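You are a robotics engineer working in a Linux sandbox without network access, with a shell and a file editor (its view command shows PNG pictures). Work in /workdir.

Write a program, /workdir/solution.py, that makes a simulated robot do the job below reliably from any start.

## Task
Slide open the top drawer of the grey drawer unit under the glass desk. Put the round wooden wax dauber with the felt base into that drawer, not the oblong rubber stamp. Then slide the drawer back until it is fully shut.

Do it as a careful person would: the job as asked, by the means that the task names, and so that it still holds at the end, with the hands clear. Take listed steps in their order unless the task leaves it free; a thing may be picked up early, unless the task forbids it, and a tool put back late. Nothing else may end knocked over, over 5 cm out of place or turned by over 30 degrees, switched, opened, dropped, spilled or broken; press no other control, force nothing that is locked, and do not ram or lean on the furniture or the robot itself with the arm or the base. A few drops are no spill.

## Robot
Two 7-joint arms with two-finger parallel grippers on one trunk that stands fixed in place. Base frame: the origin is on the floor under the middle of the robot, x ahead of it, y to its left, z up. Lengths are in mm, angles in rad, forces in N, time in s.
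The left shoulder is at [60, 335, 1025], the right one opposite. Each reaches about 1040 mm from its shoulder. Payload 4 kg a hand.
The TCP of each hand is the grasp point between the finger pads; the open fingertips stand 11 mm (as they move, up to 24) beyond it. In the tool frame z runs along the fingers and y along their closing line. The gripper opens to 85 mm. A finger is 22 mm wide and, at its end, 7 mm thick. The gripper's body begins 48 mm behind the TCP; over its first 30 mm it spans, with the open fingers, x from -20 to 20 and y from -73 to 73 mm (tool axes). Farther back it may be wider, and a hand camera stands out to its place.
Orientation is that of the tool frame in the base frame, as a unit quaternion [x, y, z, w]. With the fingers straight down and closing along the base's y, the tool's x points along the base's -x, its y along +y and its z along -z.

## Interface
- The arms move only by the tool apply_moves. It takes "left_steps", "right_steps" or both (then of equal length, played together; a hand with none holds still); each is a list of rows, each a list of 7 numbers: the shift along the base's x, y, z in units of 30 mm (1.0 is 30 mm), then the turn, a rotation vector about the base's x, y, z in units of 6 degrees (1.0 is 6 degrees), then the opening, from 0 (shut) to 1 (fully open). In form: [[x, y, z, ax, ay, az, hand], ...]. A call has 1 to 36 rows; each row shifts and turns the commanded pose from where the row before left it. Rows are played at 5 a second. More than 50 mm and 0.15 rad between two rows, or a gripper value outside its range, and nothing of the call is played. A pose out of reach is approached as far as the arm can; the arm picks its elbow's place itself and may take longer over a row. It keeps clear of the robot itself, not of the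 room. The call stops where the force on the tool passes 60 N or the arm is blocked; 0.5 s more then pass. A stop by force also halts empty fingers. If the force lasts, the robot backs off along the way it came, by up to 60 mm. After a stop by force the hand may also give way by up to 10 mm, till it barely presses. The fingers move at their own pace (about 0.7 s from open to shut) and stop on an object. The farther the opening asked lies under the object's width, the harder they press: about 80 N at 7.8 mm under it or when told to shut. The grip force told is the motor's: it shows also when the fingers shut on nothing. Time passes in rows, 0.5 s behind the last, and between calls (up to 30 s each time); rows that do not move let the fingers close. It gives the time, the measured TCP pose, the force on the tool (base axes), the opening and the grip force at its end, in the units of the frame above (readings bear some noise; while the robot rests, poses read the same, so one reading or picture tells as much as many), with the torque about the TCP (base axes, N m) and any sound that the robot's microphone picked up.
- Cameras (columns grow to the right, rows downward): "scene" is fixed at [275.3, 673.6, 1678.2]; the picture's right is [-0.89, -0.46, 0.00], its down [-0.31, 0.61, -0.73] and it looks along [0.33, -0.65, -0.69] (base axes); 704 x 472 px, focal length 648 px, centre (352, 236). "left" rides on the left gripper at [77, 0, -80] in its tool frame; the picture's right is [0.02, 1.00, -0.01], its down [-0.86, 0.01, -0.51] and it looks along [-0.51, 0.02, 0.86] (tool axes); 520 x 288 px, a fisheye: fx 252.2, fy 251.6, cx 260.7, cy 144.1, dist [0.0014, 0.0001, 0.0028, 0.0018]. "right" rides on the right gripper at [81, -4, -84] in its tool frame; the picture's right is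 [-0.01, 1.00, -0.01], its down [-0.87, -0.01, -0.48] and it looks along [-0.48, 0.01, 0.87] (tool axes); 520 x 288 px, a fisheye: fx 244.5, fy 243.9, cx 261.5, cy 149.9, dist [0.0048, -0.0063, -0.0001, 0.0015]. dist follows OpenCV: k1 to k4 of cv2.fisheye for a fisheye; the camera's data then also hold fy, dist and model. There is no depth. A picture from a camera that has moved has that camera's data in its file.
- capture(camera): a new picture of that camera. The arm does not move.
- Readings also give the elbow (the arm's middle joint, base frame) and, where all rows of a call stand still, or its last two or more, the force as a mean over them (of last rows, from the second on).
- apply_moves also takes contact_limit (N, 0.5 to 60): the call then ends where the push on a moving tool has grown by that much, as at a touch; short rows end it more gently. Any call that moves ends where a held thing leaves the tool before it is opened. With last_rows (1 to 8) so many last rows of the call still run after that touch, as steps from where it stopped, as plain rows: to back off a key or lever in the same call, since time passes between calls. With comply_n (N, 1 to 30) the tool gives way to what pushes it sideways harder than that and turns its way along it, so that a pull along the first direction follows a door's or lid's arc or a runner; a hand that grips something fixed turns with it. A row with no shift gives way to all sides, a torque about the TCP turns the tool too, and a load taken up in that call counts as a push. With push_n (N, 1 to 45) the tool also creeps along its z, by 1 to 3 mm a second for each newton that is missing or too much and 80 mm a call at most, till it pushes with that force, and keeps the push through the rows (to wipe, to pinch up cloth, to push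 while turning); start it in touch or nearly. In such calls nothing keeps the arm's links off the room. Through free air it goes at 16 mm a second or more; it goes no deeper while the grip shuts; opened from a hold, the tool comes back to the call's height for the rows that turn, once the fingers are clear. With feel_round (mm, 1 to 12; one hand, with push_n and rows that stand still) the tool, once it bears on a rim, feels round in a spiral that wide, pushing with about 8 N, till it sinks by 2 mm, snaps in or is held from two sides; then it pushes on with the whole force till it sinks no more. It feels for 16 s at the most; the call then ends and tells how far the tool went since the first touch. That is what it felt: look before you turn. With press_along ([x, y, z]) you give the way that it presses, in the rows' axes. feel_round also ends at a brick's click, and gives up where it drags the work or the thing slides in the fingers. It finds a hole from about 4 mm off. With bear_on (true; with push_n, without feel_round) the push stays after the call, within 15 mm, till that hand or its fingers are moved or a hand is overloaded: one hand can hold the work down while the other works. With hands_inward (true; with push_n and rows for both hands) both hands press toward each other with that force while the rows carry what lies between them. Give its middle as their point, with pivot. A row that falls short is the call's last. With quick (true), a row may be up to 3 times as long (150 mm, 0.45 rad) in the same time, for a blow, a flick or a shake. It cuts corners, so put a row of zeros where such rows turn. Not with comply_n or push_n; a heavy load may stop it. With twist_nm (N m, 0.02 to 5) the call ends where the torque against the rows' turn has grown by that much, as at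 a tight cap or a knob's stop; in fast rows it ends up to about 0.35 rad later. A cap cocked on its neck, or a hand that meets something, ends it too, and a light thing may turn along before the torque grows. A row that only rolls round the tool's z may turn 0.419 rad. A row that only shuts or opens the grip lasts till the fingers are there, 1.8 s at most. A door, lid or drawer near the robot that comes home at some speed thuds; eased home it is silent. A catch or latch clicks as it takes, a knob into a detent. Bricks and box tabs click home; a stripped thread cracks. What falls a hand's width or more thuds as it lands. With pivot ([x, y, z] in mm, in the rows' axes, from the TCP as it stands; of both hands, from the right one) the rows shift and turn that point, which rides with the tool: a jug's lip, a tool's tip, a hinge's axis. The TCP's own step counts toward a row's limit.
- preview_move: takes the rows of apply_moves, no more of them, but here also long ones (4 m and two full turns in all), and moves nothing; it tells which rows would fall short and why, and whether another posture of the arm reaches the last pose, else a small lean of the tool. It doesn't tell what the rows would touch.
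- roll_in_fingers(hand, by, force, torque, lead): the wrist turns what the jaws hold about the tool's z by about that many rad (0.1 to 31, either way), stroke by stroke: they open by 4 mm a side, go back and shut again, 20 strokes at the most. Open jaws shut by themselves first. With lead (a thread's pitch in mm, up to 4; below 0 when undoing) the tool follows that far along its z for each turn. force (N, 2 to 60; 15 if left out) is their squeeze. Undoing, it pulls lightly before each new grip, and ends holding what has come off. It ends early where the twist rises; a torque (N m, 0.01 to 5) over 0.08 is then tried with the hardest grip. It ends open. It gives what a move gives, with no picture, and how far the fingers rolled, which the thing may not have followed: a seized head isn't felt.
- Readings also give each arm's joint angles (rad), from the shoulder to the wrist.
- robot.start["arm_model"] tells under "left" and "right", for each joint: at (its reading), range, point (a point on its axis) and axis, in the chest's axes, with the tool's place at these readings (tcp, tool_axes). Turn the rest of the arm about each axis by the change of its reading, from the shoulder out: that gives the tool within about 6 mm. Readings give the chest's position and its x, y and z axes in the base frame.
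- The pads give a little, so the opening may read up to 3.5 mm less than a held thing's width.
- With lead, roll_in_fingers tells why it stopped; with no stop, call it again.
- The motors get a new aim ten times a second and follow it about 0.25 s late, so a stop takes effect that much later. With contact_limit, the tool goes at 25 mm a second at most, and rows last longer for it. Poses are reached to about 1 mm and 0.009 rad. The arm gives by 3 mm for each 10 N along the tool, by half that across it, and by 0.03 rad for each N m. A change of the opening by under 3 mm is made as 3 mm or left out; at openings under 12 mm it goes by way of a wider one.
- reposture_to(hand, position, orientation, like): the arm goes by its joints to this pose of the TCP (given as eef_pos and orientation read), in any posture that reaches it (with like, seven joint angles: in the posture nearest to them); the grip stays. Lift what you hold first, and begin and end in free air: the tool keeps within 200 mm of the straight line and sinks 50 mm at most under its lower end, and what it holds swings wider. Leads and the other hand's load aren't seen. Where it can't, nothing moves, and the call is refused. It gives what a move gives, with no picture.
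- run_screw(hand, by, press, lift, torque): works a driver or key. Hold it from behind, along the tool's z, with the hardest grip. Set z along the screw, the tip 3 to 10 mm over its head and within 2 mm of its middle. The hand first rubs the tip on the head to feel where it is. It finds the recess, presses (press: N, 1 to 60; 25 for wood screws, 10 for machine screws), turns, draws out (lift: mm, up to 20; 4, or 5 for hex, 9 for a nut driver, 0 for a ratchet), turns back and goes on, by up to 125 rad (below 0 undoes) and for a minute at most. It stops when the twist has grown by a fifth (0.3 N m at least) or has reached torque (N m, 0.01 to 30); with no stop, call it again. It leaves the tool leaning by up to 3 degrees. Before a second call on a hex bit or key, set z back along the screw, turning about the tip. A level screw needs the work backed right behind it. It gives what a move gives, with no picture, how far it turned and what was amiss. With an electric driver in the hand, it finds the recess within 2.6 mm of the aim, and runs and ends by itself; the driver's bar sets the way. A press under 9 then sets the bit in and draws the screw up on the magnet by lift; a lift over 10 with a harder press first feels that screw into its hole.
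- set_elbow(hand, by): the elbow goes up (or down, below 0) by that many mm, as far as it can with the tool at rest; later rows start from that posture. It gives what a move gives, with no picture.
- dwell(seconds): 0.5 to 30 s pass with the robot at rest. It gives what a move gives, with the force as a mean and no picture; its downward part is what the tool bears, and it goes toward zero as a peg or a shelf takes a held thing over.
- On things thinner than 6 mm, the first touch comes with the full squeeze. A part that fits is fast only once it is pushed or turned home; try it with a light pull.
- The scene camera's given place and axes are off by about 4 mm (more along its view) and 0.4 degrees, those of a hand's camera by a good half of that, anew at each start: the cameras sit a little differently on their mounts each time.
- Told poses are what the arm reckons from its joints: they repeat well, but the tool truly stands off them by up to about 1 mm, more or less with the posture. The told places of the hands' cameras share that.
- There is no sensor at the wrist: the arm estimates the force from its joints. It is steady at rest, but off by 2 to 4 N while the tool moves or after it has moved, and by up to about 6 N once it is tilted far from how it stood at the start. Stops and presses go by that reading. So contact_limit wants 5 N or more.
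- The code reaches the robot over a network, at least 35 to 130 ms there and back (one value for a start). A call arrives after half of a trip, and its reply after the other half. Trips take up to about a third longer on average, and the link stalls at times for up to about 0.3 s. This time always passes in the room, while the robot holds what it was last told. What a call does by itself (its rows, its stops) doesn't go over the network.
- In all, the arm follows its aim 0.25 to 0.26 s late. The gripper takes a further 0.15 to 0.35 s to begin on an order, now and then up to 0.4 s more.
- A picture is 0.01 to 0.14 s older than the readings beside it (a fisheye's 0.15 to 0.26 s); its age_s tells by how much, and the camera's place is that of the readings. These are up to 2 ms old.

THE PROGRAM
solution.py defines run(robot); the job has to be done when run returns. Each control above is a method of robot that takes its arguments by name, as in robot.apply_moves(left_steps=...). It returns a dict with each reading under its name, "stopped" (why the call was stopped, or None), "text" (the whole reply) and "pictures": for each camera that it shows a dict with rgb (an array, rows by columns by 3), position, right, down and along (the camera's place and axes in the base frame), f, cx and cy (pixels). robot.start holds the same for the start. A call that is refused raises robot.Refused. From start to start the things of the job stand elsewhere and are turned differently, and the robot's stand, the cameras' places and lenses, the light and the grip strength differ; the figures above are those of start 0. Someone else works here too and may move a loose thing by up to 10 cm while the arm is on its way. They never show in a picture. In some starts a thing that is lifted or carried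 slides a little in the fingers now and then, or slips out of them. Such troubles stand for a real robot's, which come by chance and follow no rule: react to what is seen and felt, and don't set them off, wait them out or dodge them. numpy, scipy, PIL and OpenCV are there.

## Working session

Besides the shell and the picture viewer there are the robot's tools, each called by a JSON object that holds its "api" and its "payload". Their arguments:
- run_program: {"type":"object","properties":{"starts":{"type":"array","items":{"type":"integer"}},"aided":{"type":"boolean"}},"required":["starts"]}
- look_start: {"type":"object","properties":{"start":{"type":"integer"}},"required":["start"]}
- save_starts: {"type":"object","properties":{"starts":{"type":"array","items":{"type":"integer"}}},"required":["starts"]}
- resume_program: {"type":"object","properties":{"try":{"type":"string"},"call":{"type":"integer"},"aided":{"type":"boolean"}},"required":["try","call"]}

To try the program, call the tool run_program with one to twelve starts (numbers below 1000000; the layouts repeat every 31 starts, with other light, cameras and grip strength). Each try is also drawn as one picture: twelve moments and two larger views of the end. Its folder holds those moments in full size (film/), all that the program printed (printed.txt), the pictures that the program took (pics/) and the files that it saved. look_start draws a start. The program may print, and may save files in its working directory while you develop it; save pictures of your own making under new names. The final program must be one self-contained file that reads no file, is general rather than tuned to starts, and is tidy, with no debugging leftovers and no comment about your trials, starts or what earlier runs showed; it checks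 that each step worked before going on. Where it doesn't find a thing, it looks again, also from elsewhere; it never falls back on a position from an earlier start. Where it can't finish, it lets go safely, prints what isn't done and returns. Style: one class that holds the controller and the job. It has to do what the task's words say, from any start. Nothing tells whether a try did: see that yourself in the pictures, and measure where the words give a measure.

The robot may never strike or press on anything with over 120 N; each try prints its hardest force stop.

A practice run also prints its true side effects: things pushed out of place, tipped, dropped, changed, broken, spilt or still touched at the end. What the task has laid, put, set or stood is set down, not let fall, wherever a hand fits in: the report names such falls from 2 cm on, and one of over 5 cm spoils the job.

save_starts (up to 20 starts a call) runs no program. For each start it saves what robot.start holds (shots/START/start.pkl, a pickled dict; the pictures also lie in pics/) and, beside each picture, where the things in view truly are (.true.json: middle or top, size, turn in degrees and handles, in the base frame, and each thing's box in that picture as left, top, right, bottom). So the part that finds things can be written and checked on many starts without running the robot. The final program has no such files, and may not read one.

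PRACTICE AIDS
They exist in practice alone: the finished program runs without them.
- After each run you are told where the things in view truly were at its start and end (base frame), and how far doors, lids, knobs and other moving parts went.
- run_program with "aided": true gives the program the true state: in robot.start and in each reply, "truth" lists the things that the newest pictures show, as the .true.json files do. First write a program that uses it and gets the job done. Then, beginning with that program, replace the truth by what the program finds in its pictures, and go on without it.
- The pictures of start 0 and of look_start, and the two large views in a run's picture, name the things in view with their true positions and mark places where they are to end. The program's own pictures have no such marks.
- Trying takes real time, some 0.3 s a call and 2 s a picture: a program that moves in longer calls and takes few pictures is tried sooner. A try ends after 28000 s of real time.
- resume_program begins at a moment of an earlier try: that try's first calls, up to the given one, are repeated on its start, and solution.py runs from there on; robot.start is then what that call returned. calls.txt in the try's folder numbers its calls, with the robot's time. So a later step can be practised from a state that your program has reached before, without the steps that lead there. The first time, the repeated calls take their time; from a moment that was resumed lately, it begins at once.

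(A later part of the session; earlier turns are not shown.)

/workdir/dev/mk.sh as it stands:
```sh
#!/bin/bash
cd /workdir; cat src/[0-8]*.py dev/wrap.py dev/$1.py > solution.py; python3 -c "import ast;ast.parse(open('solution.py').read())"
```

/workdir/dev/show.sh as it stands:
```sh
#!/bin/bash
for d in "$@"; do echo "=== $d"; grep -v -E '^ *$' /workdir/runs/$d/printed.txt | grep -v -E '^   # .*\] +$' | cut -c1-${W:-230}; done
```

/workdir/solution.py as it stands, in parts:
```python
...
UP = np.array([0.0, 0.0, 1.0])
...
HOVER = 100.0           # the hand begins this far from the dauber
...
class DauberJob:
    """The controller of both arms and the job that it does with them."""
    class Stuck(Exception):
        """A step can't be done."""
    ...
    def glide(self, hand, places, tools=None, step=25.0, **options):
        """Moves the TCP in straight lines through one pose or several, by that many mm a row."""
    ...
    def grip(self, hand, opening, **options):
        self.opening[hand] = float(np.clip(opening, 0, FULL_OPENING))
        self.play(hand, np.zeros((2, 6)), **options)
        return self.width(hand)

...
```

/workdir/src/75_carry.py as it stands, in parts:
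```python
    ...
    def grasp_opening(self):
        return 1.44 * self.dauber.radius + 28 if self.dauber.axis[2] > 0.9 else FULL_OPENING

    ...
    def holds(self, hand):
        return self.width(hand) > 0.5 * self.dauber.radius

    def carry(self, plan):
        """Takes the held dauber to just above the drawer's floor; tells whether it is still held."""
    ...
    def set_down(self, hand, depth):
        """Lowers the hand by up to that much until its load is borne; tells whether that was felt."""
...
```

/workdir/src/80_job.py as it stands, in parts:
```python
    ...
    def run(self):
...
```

```bash
cd /workdir && cat src/75_carry.py src/80_job.py; cat dev/wrap.py dev/full.py; ls runs
```

```text
    # ------------------------------------------------------------------ moving the dauber

    def grasp_point(self):
        """Where the TCP holds the dauber: at the knob, or across its middle if it lies."""
        middle, axis, radius, height, _ = self.dauber
        if axis[2] > 0.9:
            return middle + UP * max(0.33 * height, 25 - 0.2 * height)
        return middle + UP * (27 - 0.85 * radius)

    def grasp_opening(self):
        return 1.44 * self.dauber.radius + 28 if self.dauber.axis[2] > 0.9 else FULL_OPENING

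    def plan_grasps(self, hand):
        """Good postures in which to hover before the dauber, with their heading, pitch and roll."""
        axis, place = self.dauber.axis, self.grasp_point()
        headings = np.arange(0, 360, 6)
        if axis[2] < 0.9:
            headings = np.degrees(np.arctan2(axis[1], axis[0])) + headings[(headings + 12) % 90 <= 24]
        angles = np.array(list(itertools.product(headings, (90, 82, 74, 68, *range(62, 22, -4)), (0, 180))))
        tools = self.tool_axes(*angles.T)
        joints, index = self.postures(hand, place - HOVER * tools[:, :, 2], tools, (-25, 0, 25))
        if not len(joints):
            return joints, angles[index]
        paths, able = self.follow(hand, joints, np.broadcast_to(place, (len(joints), 1, 3)), tools[index, None], 4)
        room = self.clearance(hand, paths, self.grasp_opening(), fingers=False).min(1)
        merit = np.minimum(room, 30) + 0.15 * angles[index, 1] + self.random.normal(0, 4, len(room))
        best = [i for i in np.argsort(-merit) if able[i] and room[i] > -5][:100]
        return joints[best], angles[index[best]]

    def draft_routes(self, angles, traits):
        """For each grasp, and eleven numbers from 0 to 1, a route of poses that keeps the dauber level:
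        the grasp, up, over the desk to its edge, over a bare spot in the drawer, and down onto that."""
        rise, back, via_a, via_b, gate_b, spot_a, spot_b, end, side, *parts = traits.T
        heading, pitch, roll = angles.T
        here = self.to_desk(self.grasp_point())
        lift = 35 + 300 * rise ** 2
        fingers = self.tool_axes(heading - self.heading, pitch)[:, :, 2]
        lifted = here + lift[:, None] * (UP - (back / np.sin(np.radians(pitch)))[:, None] * fingers * [1, 1, 0])
        gate = np.column_stack([0 * lift + self.desk_edge + 20, 200 * gate_b - 100, lifted[:, 2]])
        via = lifted + np.column_stack([1.4 * via_a - 0.4, 1.2 * via_b - 0.2, lift]) * (gate - lifted)
        for place in (lifted, via):
            place[:, 0] = np.maximum(place[:, 0], min(here[0], self.desk_edge + 30))
        wish = self.spots.min(0) + np.column_stack([spot_a, spot_b]) * np.ptp(self.spots, axis=0)
        over = np.column_stack([self.spots[distance.cdist(wish, self.spots).argmin(1)], lifted[:, 2]])
        down = over - np.outer(lift + self.desk_z - FLOOR_LEVEL * self.handle_z, UP)
        turn = (self.heading + 30 + 120 * end - heading) % 180
        turn -= 180 * (turn > 30 + 120 * side)
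        parts = [0, 0, *np.clip(1.5 * np.sort(parts, 0) - 0.3, 0, 1), 1, 1]
        tools = np.stack([self.tool_axes(heading + part * turn, pitch, roll) for part in parts], 1)
        return self.to_base(np.stack([here + 0 * via, lifted, via, gate, over, down], 1)), tools

    def rate_routes(self, hand, joints, places, tools):
        """The merit of each route and the least room along it. Stretches on which the dauber hangs over
        other things, or near an edge with no drawer under it, count as longer."""
        paths, able = self.follow(hand, joints, places, tools, 8)
        merit, least = np.full((2, len(joints)), -np.inf)
        self.dbg = np.zeros((len(joints), 4))  # DEV
        if able.any():
            paths, places, tools = paths[able], places[able], tools[able]
            room = self.clearance(hand, paths, self.grasp_opening(), fingers=False)
            load = self.forward(hand, paths[:, 12:])[0][:, :, 7] + self.dauber.middle - self.grasp_point()
            at_grasp, in_drawer = room[:, :12].min(1), room[:, -8:].min(1)
            on_way = np.minimum(room[:, 12:-8].min(1), self.clutter_distance(load).min(1) - 30)
            under = self.to_desk(load) * [1, 1, 0] + (self.desk_z + 80) * UP
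            brink = np.clip(1 - (under[..., 0] - self.desk_edge) / 120, 0, 1) * (np.abs(under[..., 1]) > 110)
            exposed = brink + (self.clutter_distance(self.to_base(under)) < 20)
            length = (np.linalg.norm(np.diff(load, axis=1), axis=2) * (1 + 1.5 * exposed[:, 1:])).sum(1)
            least[able] = np.min([at_grasp, on_way, in_drawer], 0)
            merit[able] = (2 * np.minimum(least[able], 15) + 0.5 * np.minimum([at_grasp, on_way, in_drawer], 35).sum(0)
                           + 30 * np.minimum(self.joint_margin(hand, paths).min(1), 0.5) - 15 * tools[:, 0, 2, 2]
                           - 0.035 * length - np.linalg.norm(np.diff(paths, axis=1), axis=2).sum(1))
            self.dbg = np.zeros((len(joints), 4)); self.dbg[able] = np.c_[at_grasp, on_way, in_drawer, self.joint_margin(hand, paths).min(1)]  # DEV
        return merit, least

    def plan_transfer(self, hand):
        """The best way for this hand to take the dauber into the drawer, bred from random ones, or None."""
        joints, angles = self.plan_grasps(hand)
        if not len(joints):
            return None
        grasps, traits = np.arange(1500) % len(joints), self.random.uniform(size=(1500, 11))
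        for spread in (0.2, 0.15, 0.1, 0.06, 0):
            places, tools = self.draft_routes(angles[grasps], traits)
            merit, room = self.rate_routes(hand, joints[grasps], places, tools)
            order = np.argsort(-merit)
            best, parents = order[0], np.resize(order[:30], 300)
            plan = Transfer(merit[best], room[best], hand, joints[grasps[[best]]], places[best], tools[best])
            if spread in (0.2, 0): print('PLAN', hand, len(joints), np.isfinite(merit).sum(), 'merit %.0f' % merit[best], self.dbg[best], angles[grasps[best]], np.degrees(np.arctan2(*(tools[best, -1, :, 1] @ self.axes)[1::-1])).round(), self.to_desk(places[best]).round().astype(int).tolist()[:5] if np.isfinite(merit[best]) and not spread else '')  # DEV
            grasps, traits = grasps[parents], traits[parents]
            traits[30:] = np.clip(traits[30:] + self.random.normal(0, spread, (270, 11)), 0, 1)
        return plan

    def choose_transfer(self):
        """Plans with both hands; the faintest signs of glassware count as long as they leave a way."""
        for faintest, least in ((0.13, 5), (0.13, 0), (0.18, 0), (0.3, -5)):
            self.map_clutter(self.survey, faintest)
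            plans = [plan for plan in map(self.plan_transfer, HANDS) if plan and plan.room >= least]
            if plans:
                return max(plans, key=lambda plan: plan.merit)
        raise self.Stuck("there is no free way from the dauber to the drawer")

    def take_dauber(self, plan):
        """Closes in on the dauber, looking at it on the way, and grips it; tells whether it is held."""
        hand, tool = plan.hand, plan.tools[0]
        self.grip(hand, self.grasp_opening())
        for gap in (45, 0, None):
            seen = self.find_dauber_near([self.capture(hand)], self.dauber.middle, 60, 0.7)
            if not seen or np.linalg.norm(seen.middle - self.dauber.middle) > (12 if gap is None else 20):
                break
            if gap is None:
                if 0.6 * self.dauber.radius < self.grip(hand, 0) < self.grasp_opening() - 8:
                    return True
                self.grip(hand, self.grasp_opening())
                break
            self.dauber = self.dauber._replace(middle=seen.middle)
            if self.glide(hand, self.grasp_point() - gap * tool[:, 2], tool, 5, contact_limit=10):
                break
        self.glide(hand, plan.places[0] - HOVER * tool[:, 2], tool, 15)
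        return False

    def holds(self, hand):
        return self.width(hand) > 0.5 * self.dauber.radius

    def carry(self, plan):
        """Takes the held dauber to just above the drawer's floor; tells whether it is still held."""
        hand, places = plan.hand, plan.places.copy()
        places[1] += self.pose(hand)[0] - places[0]
        places[-1] += 35 * UP
        for place, tool, step in zip(places[1:], plan.tools[1:], (8, 18, 18, 18, 18)):
            stopped = self.glide(hand, place, tool, step)
            if not self.holds(hand):
                return False
            if stopped or np.linalg.norm(self.pose(hand)[0] - place) > 25:
                raise self.Stuck("the way to the drawer is blocked")
        return True

    def set_down(self, hand, depth):
        """Lowers the hand by up to that much until its load is borne; tells whether that was felt."""
        goal = self.pose(hand)[0] - depth * UP
        for _ in range(4):
            before = self.pose(hand)[0]
            stopped = self.glide(hand, goal, step=2.5, contact_limit=6)
            if not stopped or not self.holds(hand):
                return False
            if before[2] - self.pose(hand)[0][2] < 3:
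                return True
        return False

    def let_go(self, hand):
        """Opens the fingers and draws them straight up, out of the drawer if they are in it."""
        self.grip(hand, self.grasp_opening())
        place = self.pose(hand)[0]
        self.glide(hand, place + 30 * UP, step=10)
        if place[2] < self.desk_z - 30:
            self.glide(hand, place + (self.desk_z - place[2]) * UP)

    def fell_into_drawer(self):
        """Looks into the drawer's corners from above and from the front; tells whether the dauber is there."""
        floor, views = FLOOR_LEVEL * self.handle_z, self.look_into_drawer()
        for b in (90, -90):
            views += self.look(self.handle_hands(), (40 - self.pulled, b, floor + 300), (-90, 0, floor))
        return bool(views and self.find_dauber(views, (60 - self.pulled, -190), (120, 190), floor, 0.7))

    # ------------------------------------------------------------------ the job

    def get_bearings(self):
        views = [self.prepare(camera, picture) for camera, picture in self.robot.start["pictures"].items()]
        fit = self.find_handles(views)
        for turn in (25, -50):
            if fit is not None:
                break
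            for hand in HANDS:
                place, tool = self.pose(hand)
                aside = [-30, 50 * np.sign(self.arms[hand]["shoulder"][1]), 30]
                self.glide(hand, place + aside, Rotation.from_euler("z", turn, degrees=True).as_matrix() @ tool)
            views += [self.capture(camera) for camera in ("scene", *HANDS)]
            fit = self.find_handles(views)
        if fit is None:
            raise self.Stuck("the drawer unit isn't to be seen")
        self.set_desk_frame(fit[:3], fit[3])
        self.bar_length, self.bar_levels = fit[4], np.r_[1, fit[5:]]
        self.desk_z, self.desk_edge = 1.56 * self.handle_z, -70.0
        views += self.look_down(50, 150)
        for b in (420, 0, 280):
            views += self.look_down(50, b)
            if self.measure_desk(views):
                break
        else:
            raise self.Stuck("the desk top isn't to be seen")
        close, h, rolls = [], self.handle_z, (-90, 90, 180)
        for b in (0, 60, -60):
            close += self.look(self.handle_hands(), (-250, b, h + 230), (-25, 0, h), rolls)
            close += self.look(self.handle_hands(), (-215 - self.pulled, b, h), (0, 0, h - 30), rolls)
            if self.measure_handles(close) and self.measure_desk(views):
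                return
        raise self.Stuck("the top drawer's handle isn't to be made out")

    def open_drawer(self):
        goal = OPEN_REACH - self.desk_edge
        for _ in range(5):
            if self.pulled < 0.9 * goal:
                self.stroke(goal)
        view = self.find_drawer()
        if self.pulled < 0.7 * goal:
            raise self.Stuck("the drawer doesn't come out far enough")
        self.spots = self.bare_spots(view)

    def transfer_dauber(self):
        """One go at taking the surveyed dauber into the drawer: "stowed", "missed" or "lost"."""
        self.stand_clear()
        plan = self.choose_transfer()
        hand = plan.hand
        if not (self.travel(hand, plan.joints) and self.take_dauber(plan)):
            return "missed"
        taken = self.pose(hand)[0]
        borne = self.carry(plan) and self.set_down(hand, 65)
        if self.holds(hand) and not borne:
            raise self.Stuck("the drawer's floor isn't felt")
        place = self.pose(hand)[0]
        self.let_go(hand)
        views = self.look_into_drawer() if borne else []
        floor = self.desk_z + place[2] - taken[2]
        return "stowed" if views and self.find_dauber_near(views, place, 60, 0.6, floor) else "lost"

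    def stow_dauber(self):
        outcome = "missed"
        for _ in range(8):
            if not self.survey_desk(FRONT_STATIONS):
                if outcome == "lost" and self.fell_into_drawer():
                    return
                if not (self.survey_desk(OTHER_STATIONS) or self.survey_desk(FRONT_STATIONS + OTHER_STATIONS[:2])):
                    raise self.Stuck("the dauber isn't to be seen")
            outcome = self.transfer_dauber()
            print('OUTCOME', outcome)  # DEV
            if outcome == "stowed":
                return
        raise self.Stuck("the dauber can't be kept in the fingers")

    def shut_drawer(self):
        for _ in range(6):
            if self.stroke(0):
                self.find_drawer()
                if self.pulled < 10:
                    return
        raise self.Stuck("the drawer doesn't go home")

    def stand_clear(self):
        for hand in HANDS:
            self.park(hand)

    def attempt(self, step, otherwise_left):
        try:
            step()
        except (self.Stuck, self.robot.Refused) as trouble:
            print(f"Not done: {otherwise_left} ({trouble}).")
            return False
        return True

    def run(self):
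        everything = "opening the drawer, putting the dauber into it and shutting it"
        if not self.attempt(self.get_bearings, everything):
            return
        if self.attempt(self.open_drawer, "opening the drawer and putting the dauber into it"):
            self.attempt(self.stow_dauber, "putting the dauber into the drawer")
        if self.pulled > 2:
            self.attempt(self.shut_drawer, "shutting the drawer")
        self.attempt(self.stand_clear, "drawing the arms back")


import pickle, time
np.set_printoptions(precision=2, suppress=True, linewidth=200)
class Spy:
    def __init__(s, robot):
        s.r = robot; s.start = robot.start; s.Refused = robot.Refused; s.log = []; s.truth = {}; s.n = 0; s.tag = ''
        s.st = dict(robot.start); s.take(robot.start)
    def take(s, r):
        for x in r.get('truth') or []: s.truth[x['name']] = x
    def __getattr__(s, name):
        f = getattr(s.r, name)
        def g(**k):
            s.n += 1
            try: r = f(**k)
            except s.r.Refused as e:
                print('   #', s.n, name, 'REFUSED', e); raise
            old = dict(s.st); s.take(r); s.st.update(r)
            if name == 'capture':
                s.log.append((s.tag, s.n, k['camera'], dict(r['pictures'][k['camera']]), {a: b for a, b in s.st.items() if a not in ('pictures', 'text')}))
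            elif name in ('apply_moves', 'reposture_to'):
                h = k.get('hand') or ('left' if 'left_steps' in k else 'right')
                ex = 'dq %.2f of %.2f in %.1f' % (np.abs(np.array(k['like']) - r[h + '_joint angles']).max(), np.abs(np.array(old[h + '_joint angles']) - r[h + '_joint angles']).max(), r['t'] - old['t']) if 'like' in k else 'n%d' % len(k[h + '_steps'])
                extra = [l for l in r['text'].split('\n') if not l.startswith(('left', 'right', 'chest', 't:', 'stop'))]
                print('   #', s.n, name[:5], h, r['t'], ex, r[h + '_eef_pos'], 'F', r[h + '_contact_force'], 'w', r[h + '_grip_width'], 'el', np.round(r[h + '_elbow']), (r['stopped'] or '')[:90], extra or '')
            return r
        return g
    def save(s, **more):
        pickle.dump(dict(log=s.log, truth=s.truth, start=s.start, **more), open('log.pkl', 'wb'))

def run(robot):
    r = Spy(robot); j = DauberJob(r); notes = []
    def tag(name, t=None):
        f = getattr(j, name)
        def g(*a, **k):
            old = r.tag; r.tag = t or name; print('>>', name, r.n)
            try: return f(*a, **k)
            finally:
                r.tag = old
                notes.append((name, r.n, {k: getattr(j, k) for k in ('origin', 'heading', 'handle_z', 'bar_length', 'desk_z', 'desk_edge', 'pulled', 'spots')}, j.dauber and tuple(j.dauber)))
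        setattr(j, name, g)
    tag('get_bearings'); tag('survey_desk', 'survey'); tag('find_drawer', 'inside'); tag('take_dauber', 'take'); tag('carry'); tag('set_down'); tag('fell_into_drawer', 'fell'); tag('transfer_dauber', 'verify'); tag('shut_drawer')
    try: j.run()
    finally: r.save(notes=notes); print('END', r.st['t']); print(' ' * 3000)
003_start0
004_start20
004_start9
005_start13
005_start20
005_start24
005_start9
006_start1
006_start10
006_start20
007_start1
007_start10
007_start12
007_start22
007_start26
007_start4
008_start0
008_start12
008_start19
008_start21
008_start23
008_start24
008_start26
008_start29
008_start30
008_start6
008_start8
008_start9
009_start0
009_start24
009_start4
009_start9
010_start1
010_start10
010_start20
010_start21
010_start22
010_start26
010_start4
010_start9
```

```bash
cd /workdir && for s in 1 10 20 21 22 26 4 9; do echo == $s; grep -E 'OUTCOME|NOROUTE|NOROOM|REFUSED|Not done|END|SEEN|PULLED|STROKE' runs/010_start$s/printed.txt | cut -c1-200; done
```

```text
== 1
STROKE right 0 stop 286 room 13 [ 0.63 -0.17 -0.75]
PULLED 287.0 289.4 [0.14 0.23 0.49 0.04]
SEEN 3 [([200.0, 378.0, 756.0], '', 0.97), ([395.0, -73.0, 761.0], '', 0.82), ([457.0, 399.0, 750.0], '', 0.88)]
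SEEN 6 [([198.0, 378.0, 760.0], '', 0.95)]
SEEN 1 [([196.0, 379.0, 763.0], '', 0.99)]
SEEN 1 [([197.0, 379.0, 762.0], '', 0.99)]
SEEN 1 [([200.0, 378.0, 762.0], '', 1.0)]
SEEN 1 [([-90.0, -9.0, 499.0], '', 0.9), ([-94.0, -9.0, 495.0], 'LYING', 0.66)]
OUTCOME stowed
STROKE right 289 stop 0 room 14 [ 0.56 -0.5  -0.66]
PULLED -10.0 -3.8 [0.25 0.7  0.35 0.07]
END 265.6
== 10
STROKE left 0 stop 328 room 20 [ 0.85  0.17 -0.49]
PULLED 327.0 325.6 [0.49 0.39 0.8  0.04]
SEEN 3 [([-24.0, 311.0, 696.0], '', 0.95)]
SEEN 6 [([-24.0, 308.0, 688.0], '', 0.98)]
SEEN 1 [([-24.0, 310.0, 691.0], '', 0.98)]
SEEN 1 [([-25.0, 310.0, 691.0], '', 0.98)]
SEEN 1 [([-24.0, 311.0, 691.0], '', 0.99), ([-88.0, 275.0, 717.0], '', 0.78)]
SEEN 1 [([-171.0, 44.0, 442.0], '', 0.98)]
OUTCOME stowed
STROKE left 326 stop 0 room 18 [ 0.81  0.34 -0.47]
PULLED -1.0 2.9 [0.28 0.79 0.35 0.11]
END 284.3
== 20
STROKE right 0 stop 306 room 18 [ 0.63 -0.17 -0.75]
PULLED 302.0 304.8 [0.44 0.64 0.57 0.07]
SEEN 3 [([452.0, -76.0, 895.0], '', 0.81), ([175.0, 282.0, 892.0], '', 0.99)]
SEEN 6 [([175.0, 281.0, 891.0], '', 0.98)]
SEEN 1 [([174.0, 281.0, 894.0], '', 1.0)]
SEEN 1 [([175.0, 280.0, 894.0], '', 1.0)]
SEEN 1 [([175.0, 280.0, 894.0], '', 1.0)]
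SEEN 1 [([-94.0, 1.0, 595.0], '', 0.91)]
OUTCOME stowed
STROKE right 305 stop 91 room 16 [ 0.6  -0.34 -0.72]
STROKE right 90 stop 0 room 20 [ 0.91  0.   -0.42]
PULLED 2.0 0.0 [0.28 0.8  0.35 0.08]
END 282.9
== 21
STROKE right 0 stop 342 room 19 [ 0.61  0.5  -0.61]
PULLED 340.0 339.4 [0.45 0.87 0.47 0.06]
SEEN 3 [([401.0, -72.0, 873.0], '', 0.82), ([76.0, 419.0, 870.0], '', 0.99)]
SEEN 6 [([75.0, 418.0, 870.0], '', 0.99)]
SEEN 1 [([75.0, 418.0, 871.0], '', 1.0)]
SEEN 1 [([75.0, 417.0, 870.0], '', 1.0)]
SEEN 1 [([76.0, 417.0, 870.0], '', 1.0), ([25.0, 378.0, 871.0], '', 0.89)]
SEEN 1 [([-147.0, 12.0, 567.0], '', 0.97)]
OUTCOME stowed
STROKE right 339 stop 0 room 18 [ 0.63 -0.17 -0.75]
PULLED -4.0 0.2 [0.33 0.93 0.35 0.14]
END 265.8
== 22
STROKE right 0 stop 296 room 12 [ 0.71  0.   -0.71]
PULLED 289.0 293.8 [0.3  0.44 0.56 0.05]
SEEN 3 [([166.0, 306.0, 694.0], '', 0.96)]
SEEN 6 [([169.0, 306.0, 688.0], '', 0.96)]
SEEN 1 [([166.0, 312.0, 692.0], '', 0.99)]
SEEN 1 [([166.0, 311.0, 692.0], '', 0.99)]
SEEN 1 [([167.0, 310.0, 691.0], '', 1.0)]
SEEN 1 [([-99.0, -53.0, 452.0], '', 0.99)]
OUTCOME stowed
STROKE right 294 stop 0 room 18 [ 0.66  0.5  -0.56]
PULLED -3.0 0.0 [0.27 0.77 0.35 0.11]
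END 264.7
== 26
STROKE left 0 stop 308 room 21 [ 0.81  0.17 -0.56]
PULLED 300.0 305.8 [0.63 0.87 0.6  0.08]
SEEN 3 [([411.0, -69.0, 687.0], '', 0.81), ([151.0, 469.0, 679.0], '', 0.98)]
SEEN 6 [([151.0, 468.0, 681.0], '', 0.98)]
SEEN 1 [([150.0, 468.0, 684.0], '', 0.98)]
SEEN 1 [([151.0, 468.0, 684.0], '', 0.92)]
SEEN 1 [([151.0, 467.0, 683.0], '', 0.98)]
SEEN 1 [([-133.0, -8.0, 423.0], '', 0.99)]
OUTCOME stowed
STROKE left 306 stop 0 room 20 [ 0.72  0.34 -0.6 ]
PULLED -2.0 0.1 [0.33 0.94 0.35 0.14]
END 248.6
== 4
STROKE right 0 stop 338 room 18 [ 0.64 -0.   -0.77]
PULLED 337.0 337.7 [0.36 0.68 0.48 0.07]
SEEN 3 [([403.0, -67.0, 875.0], '', 0.81), ([157.0, 432.0, 867.0], '', 0.98)]
SEEN 6 [([157.0, 432.0, 867.0], '', 0.97)]
SEEN 1 [([160.0, 434.0, 867.0], '', 0.99)]
SEEN 1 [([159.0, 433.0, 867.0], '', 0.99)]
SEEN 1 [([159.0, 432.0, 867.0], '', 1.0)]
SEEN 1 [([-173.0, -41.0, 546.0], '', 0.92), ([-175.0, -39.0, 538.0], 'LYING', 0.64)]
OUTCOME stowed
STROKE right 338 stop 0 room 18 [ 0.64 -0.   -0.77]
PULLED 2.0 -0.3 [0.28 0.79 0.35 0.11]
END 268.4
== 9
STROKE right 0 stop 284 room 18 [ 0.64  0.   -0.77]
PULLED 282.0 283.7 [0.16 0.27 0.48 0.07]
SEEN 3 [([243.0, 318.0, 847.0], '', 0.97), ([464.0, -90.0, 855.0], '', 0.8)]
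SEEN 6 [([242.0, 317.0, 852.0], '', 0.94)]
SEEN 1 [([240.0, 317.0, 858.0], '', 0.99)]
SEEN 1 [([243.0, 317.0, 857.0], '', 1.0)]
SEEN 1 [([244.0, 317.0, 857.0], '', 1.0)]
SEEN 1 [([-73.0, 37.0, 533.0], '', 0.81)]
OUTCOME stowed
STROKE right 284 stop 0 room 18 [ 0.63 -0.17 -0.75]
PULLED -4.0 -0.3 [1.01 0.6  0.97 0.08]
END 266.4
```

```bash
cd /workdir && W=170 bash dev/show.sh 010_start10 | sed -n '/>> transfer_dauber/,$p' | head -80
```

```text
>> transfer_dauber 51
PLAN left 100 1080 merit 50 [55.9  35.07 25.78  0.45] [ 96  90 180] 169.0 
PLAN left 100 300 merit 55 [55.9  44.46 34.74  0.5 ] [ 96  90 180] 135.0 [[-24, 308, 704], [-24, 308, 1035], [-23, 160, 1035], [-36, 95, 1035], [-161, 45, 1035]]
>> take_dauber 57
SEEN 1 [([-24.0, 310.0, 691.0], '', 0.98)]
SEEN 1 [([-25.0, 310.0, 691.0], '', 0.98)]
SEEN 1 [([-24.0, 311.0, 691.0], '', 0.99), ([-88.0, 275.0, 717.0], '', 0.78)]
>> carry 64
>> set_down 70
   # 71 apply left 205.6 n27 [421.9, 484.1, 457.8] F [0.9, 2.0, 1.6] w 32.0 el [ 452.  474. 1080.] stopped in row 13 (left hand): the force on the tool changed by as much
   # 72 apply left 206.6 n17 [422.2, 484.2, 457.8] F [0.0, 1.1, 2.1] w 32.0 el [ 452.  474. 1080.] stopped in row 3 (left hand): the force on the tool changed by as much 
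SEEN 1 [([-171.0, 44.0, 442.0], '', 0.98)]
OUTCOME stowed
>> shut_drawer 79
STROKE left 326 stop 0 room 18 [ 0.81  0.34 -0.47]
   # 86 apply left 245.7 n30 [555.6, 574.4, 435.7] F [-0.9, -0.1, 0.1] w 9.6 el [451. 253. 890.] stopped in row 21 (left hand): the force on the tool changed by as much a
   # 87 apply left 248.7 n19 [555.6, 574.4, 435.7] F [-0.3, -0.2, 1.0] w 9.6 el [451. 254. 890.] stopped in row 12 (left hand): the force on the tool changed by as much a
   # 88 apply left 252.5 n19 [555.7, 574.5, 435.6] F [0.1, -0.5, 0.5] w 9.6 el [452. 255. 890.] stopped in row 16 (left hand): the force on the tool changed by as much as
>> find_drawer 92
PULLED -1.0 2.9 [0.28 0.79 0.35 0.11]
END 284.3
```

```bash
cd /workdir && python3 - <<'EOF'
import re
p='src/75_carry.py'; s=open(p).read()
old=s[s.index("    def carry(self, plan):"):s.index("    def set_down(")]
new='''    def carry(self, plan, trail):
        """Takes the held dauber to just above the drawer's floor, adding the poses that it passes to the
        trail; tells whether it arrived."""
        hand, places = plan.hand, plan.places.copy()
        places[1] += self.pose(hand)[0] - places[0]
        places[-1] += 35 * UP
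        for place, tool, step in zip(places[1:], plan.tools[1:], (8, 18, 18, 18, 18)):
            stopped = self.glide(hand, place, tool, step)
            if stopped or not self.holds(hand) or np.linalg.norm(self.pose(hand)[0] - place) > 25:
                return False
            trail.append(self.pose(hand))
        return True

'''
s=s.replace(old,new)
s=s.replace('''    def let_go(self, hand):''','''    def put_back(self, hand, trail):
        """Returns the held dauber along its trail and leaves it where it was taken from."""
        (place, tool), *way = trail
        for pose in [*reversed(way), (place + 15 * UP, tool)]:
            self.glide(hand, *pose, 12)
        self.set_down(hand, self.pose(hand)[0][2] - place[2] + 10)
        self.grip(hand, self.grasp_opening())
        self.glide(hand, self.pose(hand)[0] - HOVER * tool[:, 2], step=10)

    def let_go(self, hand):''')
open(p,'w').write(s)
p='src/80_job.py'; s=open(p).read()
s=s.replace('''        taken = self.pose(hand)[0]
        borne = self.carry(plan) and self.set_down(hand, 65)
        if self.holds(hand) and not borne:
            raise self.Stuck("the drawer's floor isn't felt")
''','''        trail = [self.pose(hand)]
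        borne = self.carry(plan, trail) and self.set_down(hand, 75)
        if self.holds(hand) and not borne:
            self.put_back(hand, trail)
            return "missed"
''').replace("place[2] - taken[2]","place[2] - trail[0][0][2]")
open(p,'w').write(s)
EOF
cat > dev/final.sh <<'EOF'
#!/bin/bash
cd /workdir; (cat src/[0-8]*.py | grep -v '# DEV$'; printf '\n\ndef run(robot):\n    DauberJob(robot).run()\n') | cat -s > /tmp/final.py
python3 - <<'PY'
import ast
s=open('/tmp/final.py').read().replace('\n\nclass ','\n\n\nclass ').replace('\n\ndef run(robot)','\n\n\ndef run(robot)')
ast.parse(s); open('/workdir/solution.py','w').write(s)
print(len(s.splitlines()),'lines; longest',max(map(len,s.splitlines())))
PY
EOF
bash dev/final.sh; tail -25 solution.py; python3 -m pyflakes solution.py; bash dev/mk.sh full
```

```text
1215 lines; longest 124
    def stand_clear(self):
        for hand in HANDS:
            self.park(hand)

    def attempt(self, step, otherwise_left):
        try:
            step()
        except (self.Stuck, self.robot.Refused) as trouble:
            print(f"Not done: {otherwise_left} ({trouble}).")
            return False
        return True

    def run(self):
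        everything = "opening the drawer, putting the dauber into it and shutting it"
        if not self.attempt(self.get_bearings, everything):
            return
        if self.attempt(self.open_drawer, "opening the drawer and putting the dauber into it"):
            self.attempt(self.stow_dauber, "putting the dauber into the drawer")
        if self.pulled > 2:
            self.attempt(self.shut_drawer, "shutting the drawer")
        self.attempt(self.stand_clear, "drawing the arms back")


def run(robot):
    DauberJob(robot).run()
python3.13: No module named pyflakes
```

{"api": "run_program", "payload": {"starts": [64,65,67,69,73,76,77,78,79,80,87,89]}}

```text
start 64: the program ran to its end; ended at 962 s after 387 calls; force stops 3, the hardest at 84 N; side effects: none; picture: runs/011_start64/film.png
truly, at the start (base frame, mm): top drawer unit drawer middle [1040.0, -195.0, 514.0], slid to 0.0 (shut 0.0, open 417.0); felt wax dauber middle [933.0, -94.0, 812.0], turned 168.0 degrees
truly, at the end (base frame, mm): top drawer unit drawer middle [748.0, -181.0, 514.0], slid to 292.3 (shut 0.0, open 417.0); felt wax dauber middle [750.0, -272.0, 521.0], turned -108.0 degrees; top drawer unit drawer inside top [803.0, -184.0, 501.0], turned -93.0 degrees
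truly, parts that move: top drawer unit drawer slides from 0 (shut) to 417 (open) mm: 0 at the start, 0 to 343.1 on the way, 292.3 at the end; middle drawer unit drawer slides from 0 (shut) to 417 (open) mm: 0 at the start, 0 to 0 on the way, 0 at the end; bottom drawer unit drawer slides from 0 (shut) to 417 (open) mm: 0 at the start, 0 to 0 on the way, 0 at the end; spray bottle trigger turns from 0 (shut) to 20 (open) degrees: -0 at the start, -0 to -0 on the way, -0 at the end; kit case lid turns from 0 (shut) to 200 (open) degrees: 189.6 at the start, 189.6 to 189.6 on the way, 189.6 at the end

start 65: the program ran to its end; ended at 331 s after 155 calls; force stops 0; side effects: none; picture: runs/011_start65/film.png
truly, at the start (base frame, mm): top drawer unit drawer middle [1014.0, -263.0, 458.0], slid to 0.0 (shut 0.0, open 456.0); felt wax dauber middle [915.0, 54.0, 730.0], turned -103.0 degrees; bore oil refill bottle cap middle [832.0, -145.0, 829.0], turned -85.0 degrees; bore oil refill bottle middle [832.0, -145.0, 770.0], turned -85.0 degrees
truly, at the end (base frame, mm): top drawer unit drawer middle [1014.0, -263.0, 458.0], slid to 0.0 (shut 0.0, open 456.0); felt wax dauber middle [915.0, 54.0, 730.0], turned -103.0 degrees
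truly, parts that move: top drawer unit drawer slides from 0 (shut) to 456 (open) mm: 0 at the start, 0 to 0 on the way, 0 at the end; middle drawer unit drawer slides from 0 (shut) to 456 (open) mm: 0 at the start, 0 to 0 on the way, 0 at the end

start 67: the program ran to its end; ended at 281 s after 103 calls; force stops 0; side effects: none; picture: runs/011_start67/film.png
truly, at the start (base frame, mm): top drawer unit drawer middle [1006.0, -232.0, 480.0], slid to 0.0 (shut 0.0, open 390.0); felt wax dauber middle [856.0, 157.0, 743.0], turned 49.0 degrees; bore oil refill bottle cap middle [821.0, -4.0, 845.0], turned -88.0 degrees; bore oil refill bottle middle [821.0, -4.0, 784.0], turned -88.0 degrees
truly, at the end (base frame, mm): top drawer unit drawer middle [1006.0, -232.0, 480.0], slid to 0.1 (shut 0.0, open 390.0); felt wax dauber middle [981.0, -195.0, 492.0], turned 19.0 degrees
truly, parts that move: top drawer unit drawer slides from 0 (shut) to 390 (open) mm: 0 at the start, 0 to 295.7 on the way, 0.1 at the end; middle drawer unit drawer slides from 0 (shut) to 390 (open) mm: 0 at the start, 0 to 0 on the way, 0 at the end; bottom drawer unit drawer slides from 0 (shut) to 390 (open) mm: 0 at the start, 0 to 0 on the way, 0 at the end

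start 69: the program ran to its end; ended at 261 s after 95 calls; force stops 0; side effects: none; picture: runs/011_start69/film.png
truly, at the start (base frame, mm): top drawer unit drawer middle [997.0, -124.0, 496.0], slid to 0.0 (shut 0.0, open 444.0); felt wax dauber middle [954.0, 292.0, 790.0], turned 1.0 degrees
truly, at the end (base frame, mm): top drawer unit drawer middle [997.0, -124.0, 496.0], slid to 0.0 (shut 0.0, open 444.0); felt wax dauber middle [948.0, -172.0, 508.0], turned -14.0 degrees
truly, parts that move: top drawer unit drawer slides from 0 (shut) to 444 (open) mm: 0 at the start, 0 to 272.2 on the way, 0 at the end; middle drawer unit drawer slides from 0 (shut) to 444 (open) mm: 0 at the start, 0 to 0 on the way, 0 at the end; bottom drawer unit drawer slides from 0 (shut) to 444 (open) mm: 0 at the start, 0 to 0 on the way, 0 at the end

start 73: the program ran to its end; ended at 244 s after 90 calls; force stops 0; side effects: none; picture: runs/011_start73/film.png
truly, at the start (base frame, mm): top drawer unit drawer middle [919.0, 524.0, 452.0], slid to 0.0 (shut 0.0, open 422.0); felt wax dauber middle [739.0, 463.0, 699.0], turned -56.0 degrees; kitchen roll middle [664.0, 617.0, 778.0], turned 102.0 degrees; bore oil refill bottle cap middle [808.0, 570.0, 794.0], turned -166.0 degrees; bore oil refill bottle middle [808.0, 570.0, 736.0], turned -166.0 degrees
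truly, at the end (base frame, mm): top drawer unit drawer middle [919.0, 524.0, 452.0], slid to 0.0 (shut 0.0, open 422.0)
truly, parts that move: top drawer unit drawer slides from 0 (shut) to 422 (open) mm: 0 at the start, 0 to 298.6 on the way, 0 at the end; middle drawer unit drawer slides from 0 (shut) to 422 (open) mm: 0 at the start, 0 to 0 on the way, 0 at the end; bottom drawer unit drawer slides from 0 (shut) to 422 (open) mm: 0 at the start, 0 to 0 on the way, 0 at the end

start 76: the program ran to its end; ended at 253 s after 90 calls; force stops 0; side effects: none; picture: runs/011_start76/film.png
truly, at the start (base frame, mm): top drawer unit drawer middle [1026.0, -55.0, 504.0], slid to 0.0 (shut 0.0, open 510.0); felt wax dauber middle [755.0, 308.0, 844.0], turned 54.0 degrees
truly, at the end (base frame, mm): top drawer unit drawer middle [1026.0, -55.0, 504.0], slid to 0.0 (shut 0.0, open 510.0); felt wax dauber middle [929.0, -6.0, 521.0], turned 49.0 degrees
truly, parts that move: top drawer unit drawer slides from 0 (shut) to 510 (open) mm: 0 at the start, 0 to 303 on the way, 0 at the end; middle drawer unit drawer slides from 0 (shut) to 510 (open) mm: 0 at the start, 0 to 0 on the way, 0 at the end

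start 77: the program ran to its end; ended at 253 s after 99 calls; force stops 0; side effects: none; picture: runs/011_start77/film.png
truly, at the start (base frame, mm): top drawer unit drawer middle [1010.0, -118.0, 531.0], slid to 0.0 (shut 0.0, open 455.0); felt wax dauber middle [744.0, 106.0, 851.0], turned -164.0 degrees; bath concentrate bottle cap middle [773.0, 240.0, 969.0], turned -84.0 degrees; bath concentrate bottle middle [773.0, 240.0, 899.0], turned -84.0 degrees
truly, at the end (base frame, mm): top drawer unit drawer middle [1010.0, -118.0, 531.0], slid to 0.0 (shut 0.0, open 455.0); felt wax dauber middle [969.0, -65.0, 544.0], turned 156.0 degrees
truly, parts that move: top drawer unit drawer slides from 0 (shut) to 455 (open) mm: 0 at the start, 0 to 343.5 on the way, 0 at the end; middle drawer unit drawer slides from 0 (shut) to 455 (open) mm: 0 at the start, 0 to 0 on the way, 0 at the end

start 78: the program ran to its end; ended at 315 s after 116 calls; force stops 0; side effects: none; picture: runs/011_start78/film.png
truly, at the start (base frame, mm): top drawer unit drawer middle [1002.0, -73.0, 515.0], slid to 0.0 (shut 0.0, open 479.0); felt wax dauber middle [796.0, -26.0, 849.0], turned -14.0 degrees
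truly, at the end (base frame, mm): top drawer unit drawer middle [1002.0, -73.0, 515.0], slid to 0.0 (shut 0.0, open 479.0); felt wax dauber middle [950.0, -72.0, 530.0], turned -55.0 degrees
truly, parts that move: top drawer unit drawer slides from 0 (shut) to 479 (open) mm: 0 at the start, 0 to 303.2 on the way, 0 at the end; middle drawer unit drawer slides from 0 (shut) to 479 (open) mm: 0 at the start, 0 to 0 on the way, 0 at the end

start 79: the program ran to its end; ended at 272 s after 99 calls; force stops 0; side effects: none; picture: runs/011_start79/film.png
truly, at the start (base frame, mm): top drawer unit drawer middle [986.0, -16.0, 478.0], slid to 0.0 (shut 0.0, open 442.0); felt wax dauber middle [758.0, 359.0, 776.0], turned 72.0 degrees; bath concentrate bottle cap middle [843.0, 232.0, 883.0], turned 86.0 degrees; bath concentrate bottle middle [843.0, 232.0, 819.0], turned 86.0 degrees
truly, at the end (base frame, mm): top drawer unit drawer middle [986.0, -16.0, 478.0], slid to 0.0 (shut 0.0, open 442.0); felt wax dauber middle [932.0, 15.0, 493.0], turned 81.0 degrees
truly, parts that move: top drawer unit drawer slides from 0 (shut) to 442 (open) mm: 0 at the start, 0 to 302.4 on the way, 0 at the end; middle drawer unit drawer slides from 0 (shut) to 442 (open) mm: 0 at the start, 0 to 0 on the way, 0 at the end; bottom drawer unit drawer slides from 0 (shut) to 442 (open) mm: 0 at the start, 0 to 0 on the way, 0 at the end

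start 80: the program ran to its end; ended at 341 s after 127 calls; force stops 0; side effects: none; picture: runs/011_start80/film.png
truly, at the start (base frame, mm): top drawer unit drawer middle [1027.0, -116.0, 496.0], slid to 0.0 (shut 0.0, open 502.0); felt wax dauber middle [773.0, 54.0, 768.0], turned -150.0 degrees
truly, at the end (base frame, mm): top drawer unit drawer middle [1027.0, -116.0, 496.0], slid to 0.0 (shut 0.0, open 502.0); felt wax dauber middle [885.0, -16.0, 505.0], turned 15.0 degrees
truly, parts that move: top drawer unit drawer slides from 0 (shut) to 502 (open) mm: 0 at the start, 0 to 304.7 on the way, 0 at the end; middle drawer unit drawer slides from 0 (shut) to 502 (open) mm: 0 at the start, 0 to 0 on the way, 0 at the end

start 87: the program ran to its end; ended at 276 s after 103 calls; force stops 0; side effects: none; picture: runs/011_start87/film.png
truly, at the start (base frame, mm): top drawer unit drawer middle [994.0, -19.0, 450.0], slid to 0.0 (shut 0.0, open 409.0); felt wax dauber middle [806.0, 140.0, 702.0], turned -102.0 degrees; kitchen roll middle [913.0, 296.0, 781.0], turned -127.0 degrees
truly, at the end (base frame, mm): top drawer unit drawer middle [994.0, -19.0, 450.0], slid to 0.1 (shut 0.0, open 409.0)
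truly, parts that move: top drawer unit drawer slides from 0 (shut) to 409 (open) mm: 0 at the start, 0 to 299.2 on the way, 0.1 at the end; middle drawer unit drawer slides from 0 (shut) to 409 (open) mm: 0 at the start, 0 to 0 on the way, 0 at the end; bottom drawer unit drawer slides from 0 (shut) to 409 (open) mm: 0 at the start, 0 to 0 on the way, 0 at the end

start 89: the program ran to its end; ended at 237 s after 89 calls; force stops 0; side effects: none; picture: runs/011_start89/film.png
truly, at the start (base frame, mm): top drawer unit drawer middle [1037.0, -123.0, 490.0], slid to 0.0 (shut 0.0, open 450.0); felt wax dauber middle [814.0, 48.0, 769.0], turned 93.0 degrees; bath concentrate bottle cap middle [943.0, 163.0, 876.0], turned -129.0 degrees
truly, at the end (base frame, mm): top drawer unit drawer middle [1037.0, -123.0, 490.0], slid to 0.0 (shut 0.0, open 450.0); felt wax dauber middle [981.0, -52.0, 502.0], turned 106.0 degrees
truly, parts that move: top drawer unit drawer slides from 0 (shut) to 450 (open) mm: 0 at the start, 0 to 288.7 on the way, 0 at the end; middle drawer unit drawer slides from 0 (shut) to 450 (open) mm: 0 at the start, 0 to 0 on the way, 0 at the end; bottom drawer unit drawer slides from 0 (shut) to 450 (open) mm: 0 at the start, 0 to 0 on the way, 0 at the end
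```

```bash
cd /workdir; for s in 67 69 73 76 77 78 79 80 87 89; do echo == $s; grep -E 'OUTCOME|NOROUTE|NOROOM|REFUSED|Not done|left the tool|STROKE' runs/011_start$s/printed.txt | cut -c1-160; done; W=200 bash dev/show.sh 011_start65 | head -70
```

```text
== 67
STROKE right 0 stop 298 room 17 [ 0.75 -0.5  -0.43]
OUTCOME stowed
STROKE right 295 stop 89 room 20 [ 0.66 -0.34 -0.66]
STROKE right 95 stop 0 room 21 [ 0.87  0.   -0.5 ]
== 69
STROKE right 0 stop 272 room 18 [ 0.64 -0.   -0.77]
OUTCOME stowed
STROKE right 272 stop 0 room 16 [ 0.6  -0.34 -0.72]
== 73
STROKE left 0 stop 300 room 19 [ 0.87 -0.   -0.5 ]
OUTCOME stowed
STROKE left 299 stop 0 room 19 [ 0.87 -0.   -0.5 ]
== 76
STROKE right 0 stop 306 room 13 [ 0.57  0.   -0.82]
OUTCOME stowed
STROKE right 303 stop 0 room 13 [ 0.56 -0.17 -0.81]
== 77
STROKE right 0 stop 238 room 22 [ 0.77 -0.   -0.64]
STROKE right 238 stop 340 room 13 [ 0.56 -0.17 -0.81]
OUTCOME stowed
STROKE right 340 stop 0 room 13 [ 0.56 -0.17 -0.81]
== 78
STROKE right 0 stop 306 room 13 [ 0.57  0.   -0.82]
OUTCOME missed
OUTCOME stowed
STROKE right 304 stop 0 room 13 [ 0.57  0.   -0.82]
== 79
STROKE right 0 stop 306 room 12 [ 0.6   0.34 -0.72]
OUTCOME stowed
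STROKE right 301 stop 90 room 13 [ 0.57 -0.   -0.82]
STROKE right 90 stop 0 room 23 [ 0.71 -0.   -0.71]
== 80
STROKE right 0 stop 216 room 21 [ 0.82 -0.   -0.57]
STROKE right 210 stop 308 room 13 [ 0.57  0.   -0.82]
   # 73 apply right 200.9 n15 [652.2, -28.6, 651.7] F [0.1, 1.7, 1.0] w 7.6 el [ 441. -263. 1189.] stopped in row 10 (right hand): the held thing left the tool;
OUTCOME lost
STROKE right 305 stop 91 room 13 [ 0.56 -0.17 -0.81]
STROKE right 94 stop 0 room 22 [ 0.77  0.   -0.64]
== 87
STROKE left 0 stop 300 room 16 [ 0.78 -0.5  -0.37]
OUTCOME stowed
STROKE left 299 stop 90 room 13 [ 0.57  0.   -0.82]
STROKE left 94 stop 0 room 20 [ 0.91  0.   -0.42]
== 89
STROKE right 0 stop 290 room 20 [ 0.71 -0.   -0.71]
OUTCOME stowed
STROKE right 289 stop 0 room 16 [ 0.63 -0.17 -0.75]
=== 011_start65
>> get_bearings 0
STROKE right 55 stop 288 room 21 [ 0.66 -0.34 -0.66]
>> find_drawer 23
PULLED 14.0 54.6 [0.17 0.69 0.35 0.14]
PULLED 16.0 54.6 [0.17 0.7  0.35 0.14]
STROKE right 16 stop 288 room 14 [ 0.71 -0.5  -0.5 ]
>> find_drawer 37
PULLED 16.0 16.0 [0.26 0.72 0.35 0.12]
STROKE right 16 stop 288 room 14 [ 0.71 -0.5  -0.5 ]
>> find_drawer 49
PULLED 15.0 16.0 [0.25 0.7  0.35 0.11]
STROKE right 16 stop 288 room 14 [ 0.71 -0.5  -0.5 ]
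>> find_drawer 61
PULLED 16.0 16.0 [0.25 0.71 0.35 0.11]
STROKE right 16 stop 288 room 14 [ 0.71 -0.5  -0.5 ]
>> find_drawer 74
PULLED 15.0 16.0 [0.26 0.72 0.35 0.12]
>> find_drawer 78
PULLED 14.0 16.0 [0.25 0.69 0.35 0.11]
Not done: opening the drawer and putting the dauber into it (the drawer doesn't come out far enough).
>> shut_drawer 80
STROKE right 16 stop 0 room 12 [ 0.91 -0.   -0.42]
>> find_drawer 89
PULLED 15.0 16.0 [0.26 0.72 0.35 0.1 ]
STROKE right 16 stop 0 room 12 [ 0.91 -0.   -0.42]
>> find_drawer 101
PULLED 15.0 16.0 [0.25 0.71 0.35 0.11]
STROKE right 16 stop 0 room 12 [ 0.91 -0.   -0.42]
>> find_drawer 113
PULLED 12.0 16.0 [0.26 0.73 0.35 0.13]
STROKE right 16 stop 0 room 12 [ 0.91 -0.   -0.42]
>> find_drawer 125
PULLED 15.0 16.0 [0.26 0.73 0.35 0.13]
STROKE right 16 stop 0 room 12 [ 0.91 -0.   -0.42]
>> find_drawer 137
PULLED 15.0 16.0 [0.25 0.7  0.35 0.11]
STROKE right 16 stop 0 room 12 [ 0.91 -0.   -0.42]
>> find_drawer 149
PULLED 14.0 16.0 [0.26 0.72 0.35 0.1 ]
Not done: shutting the drawer (the drawer doesn't go home).
END 330.6
```

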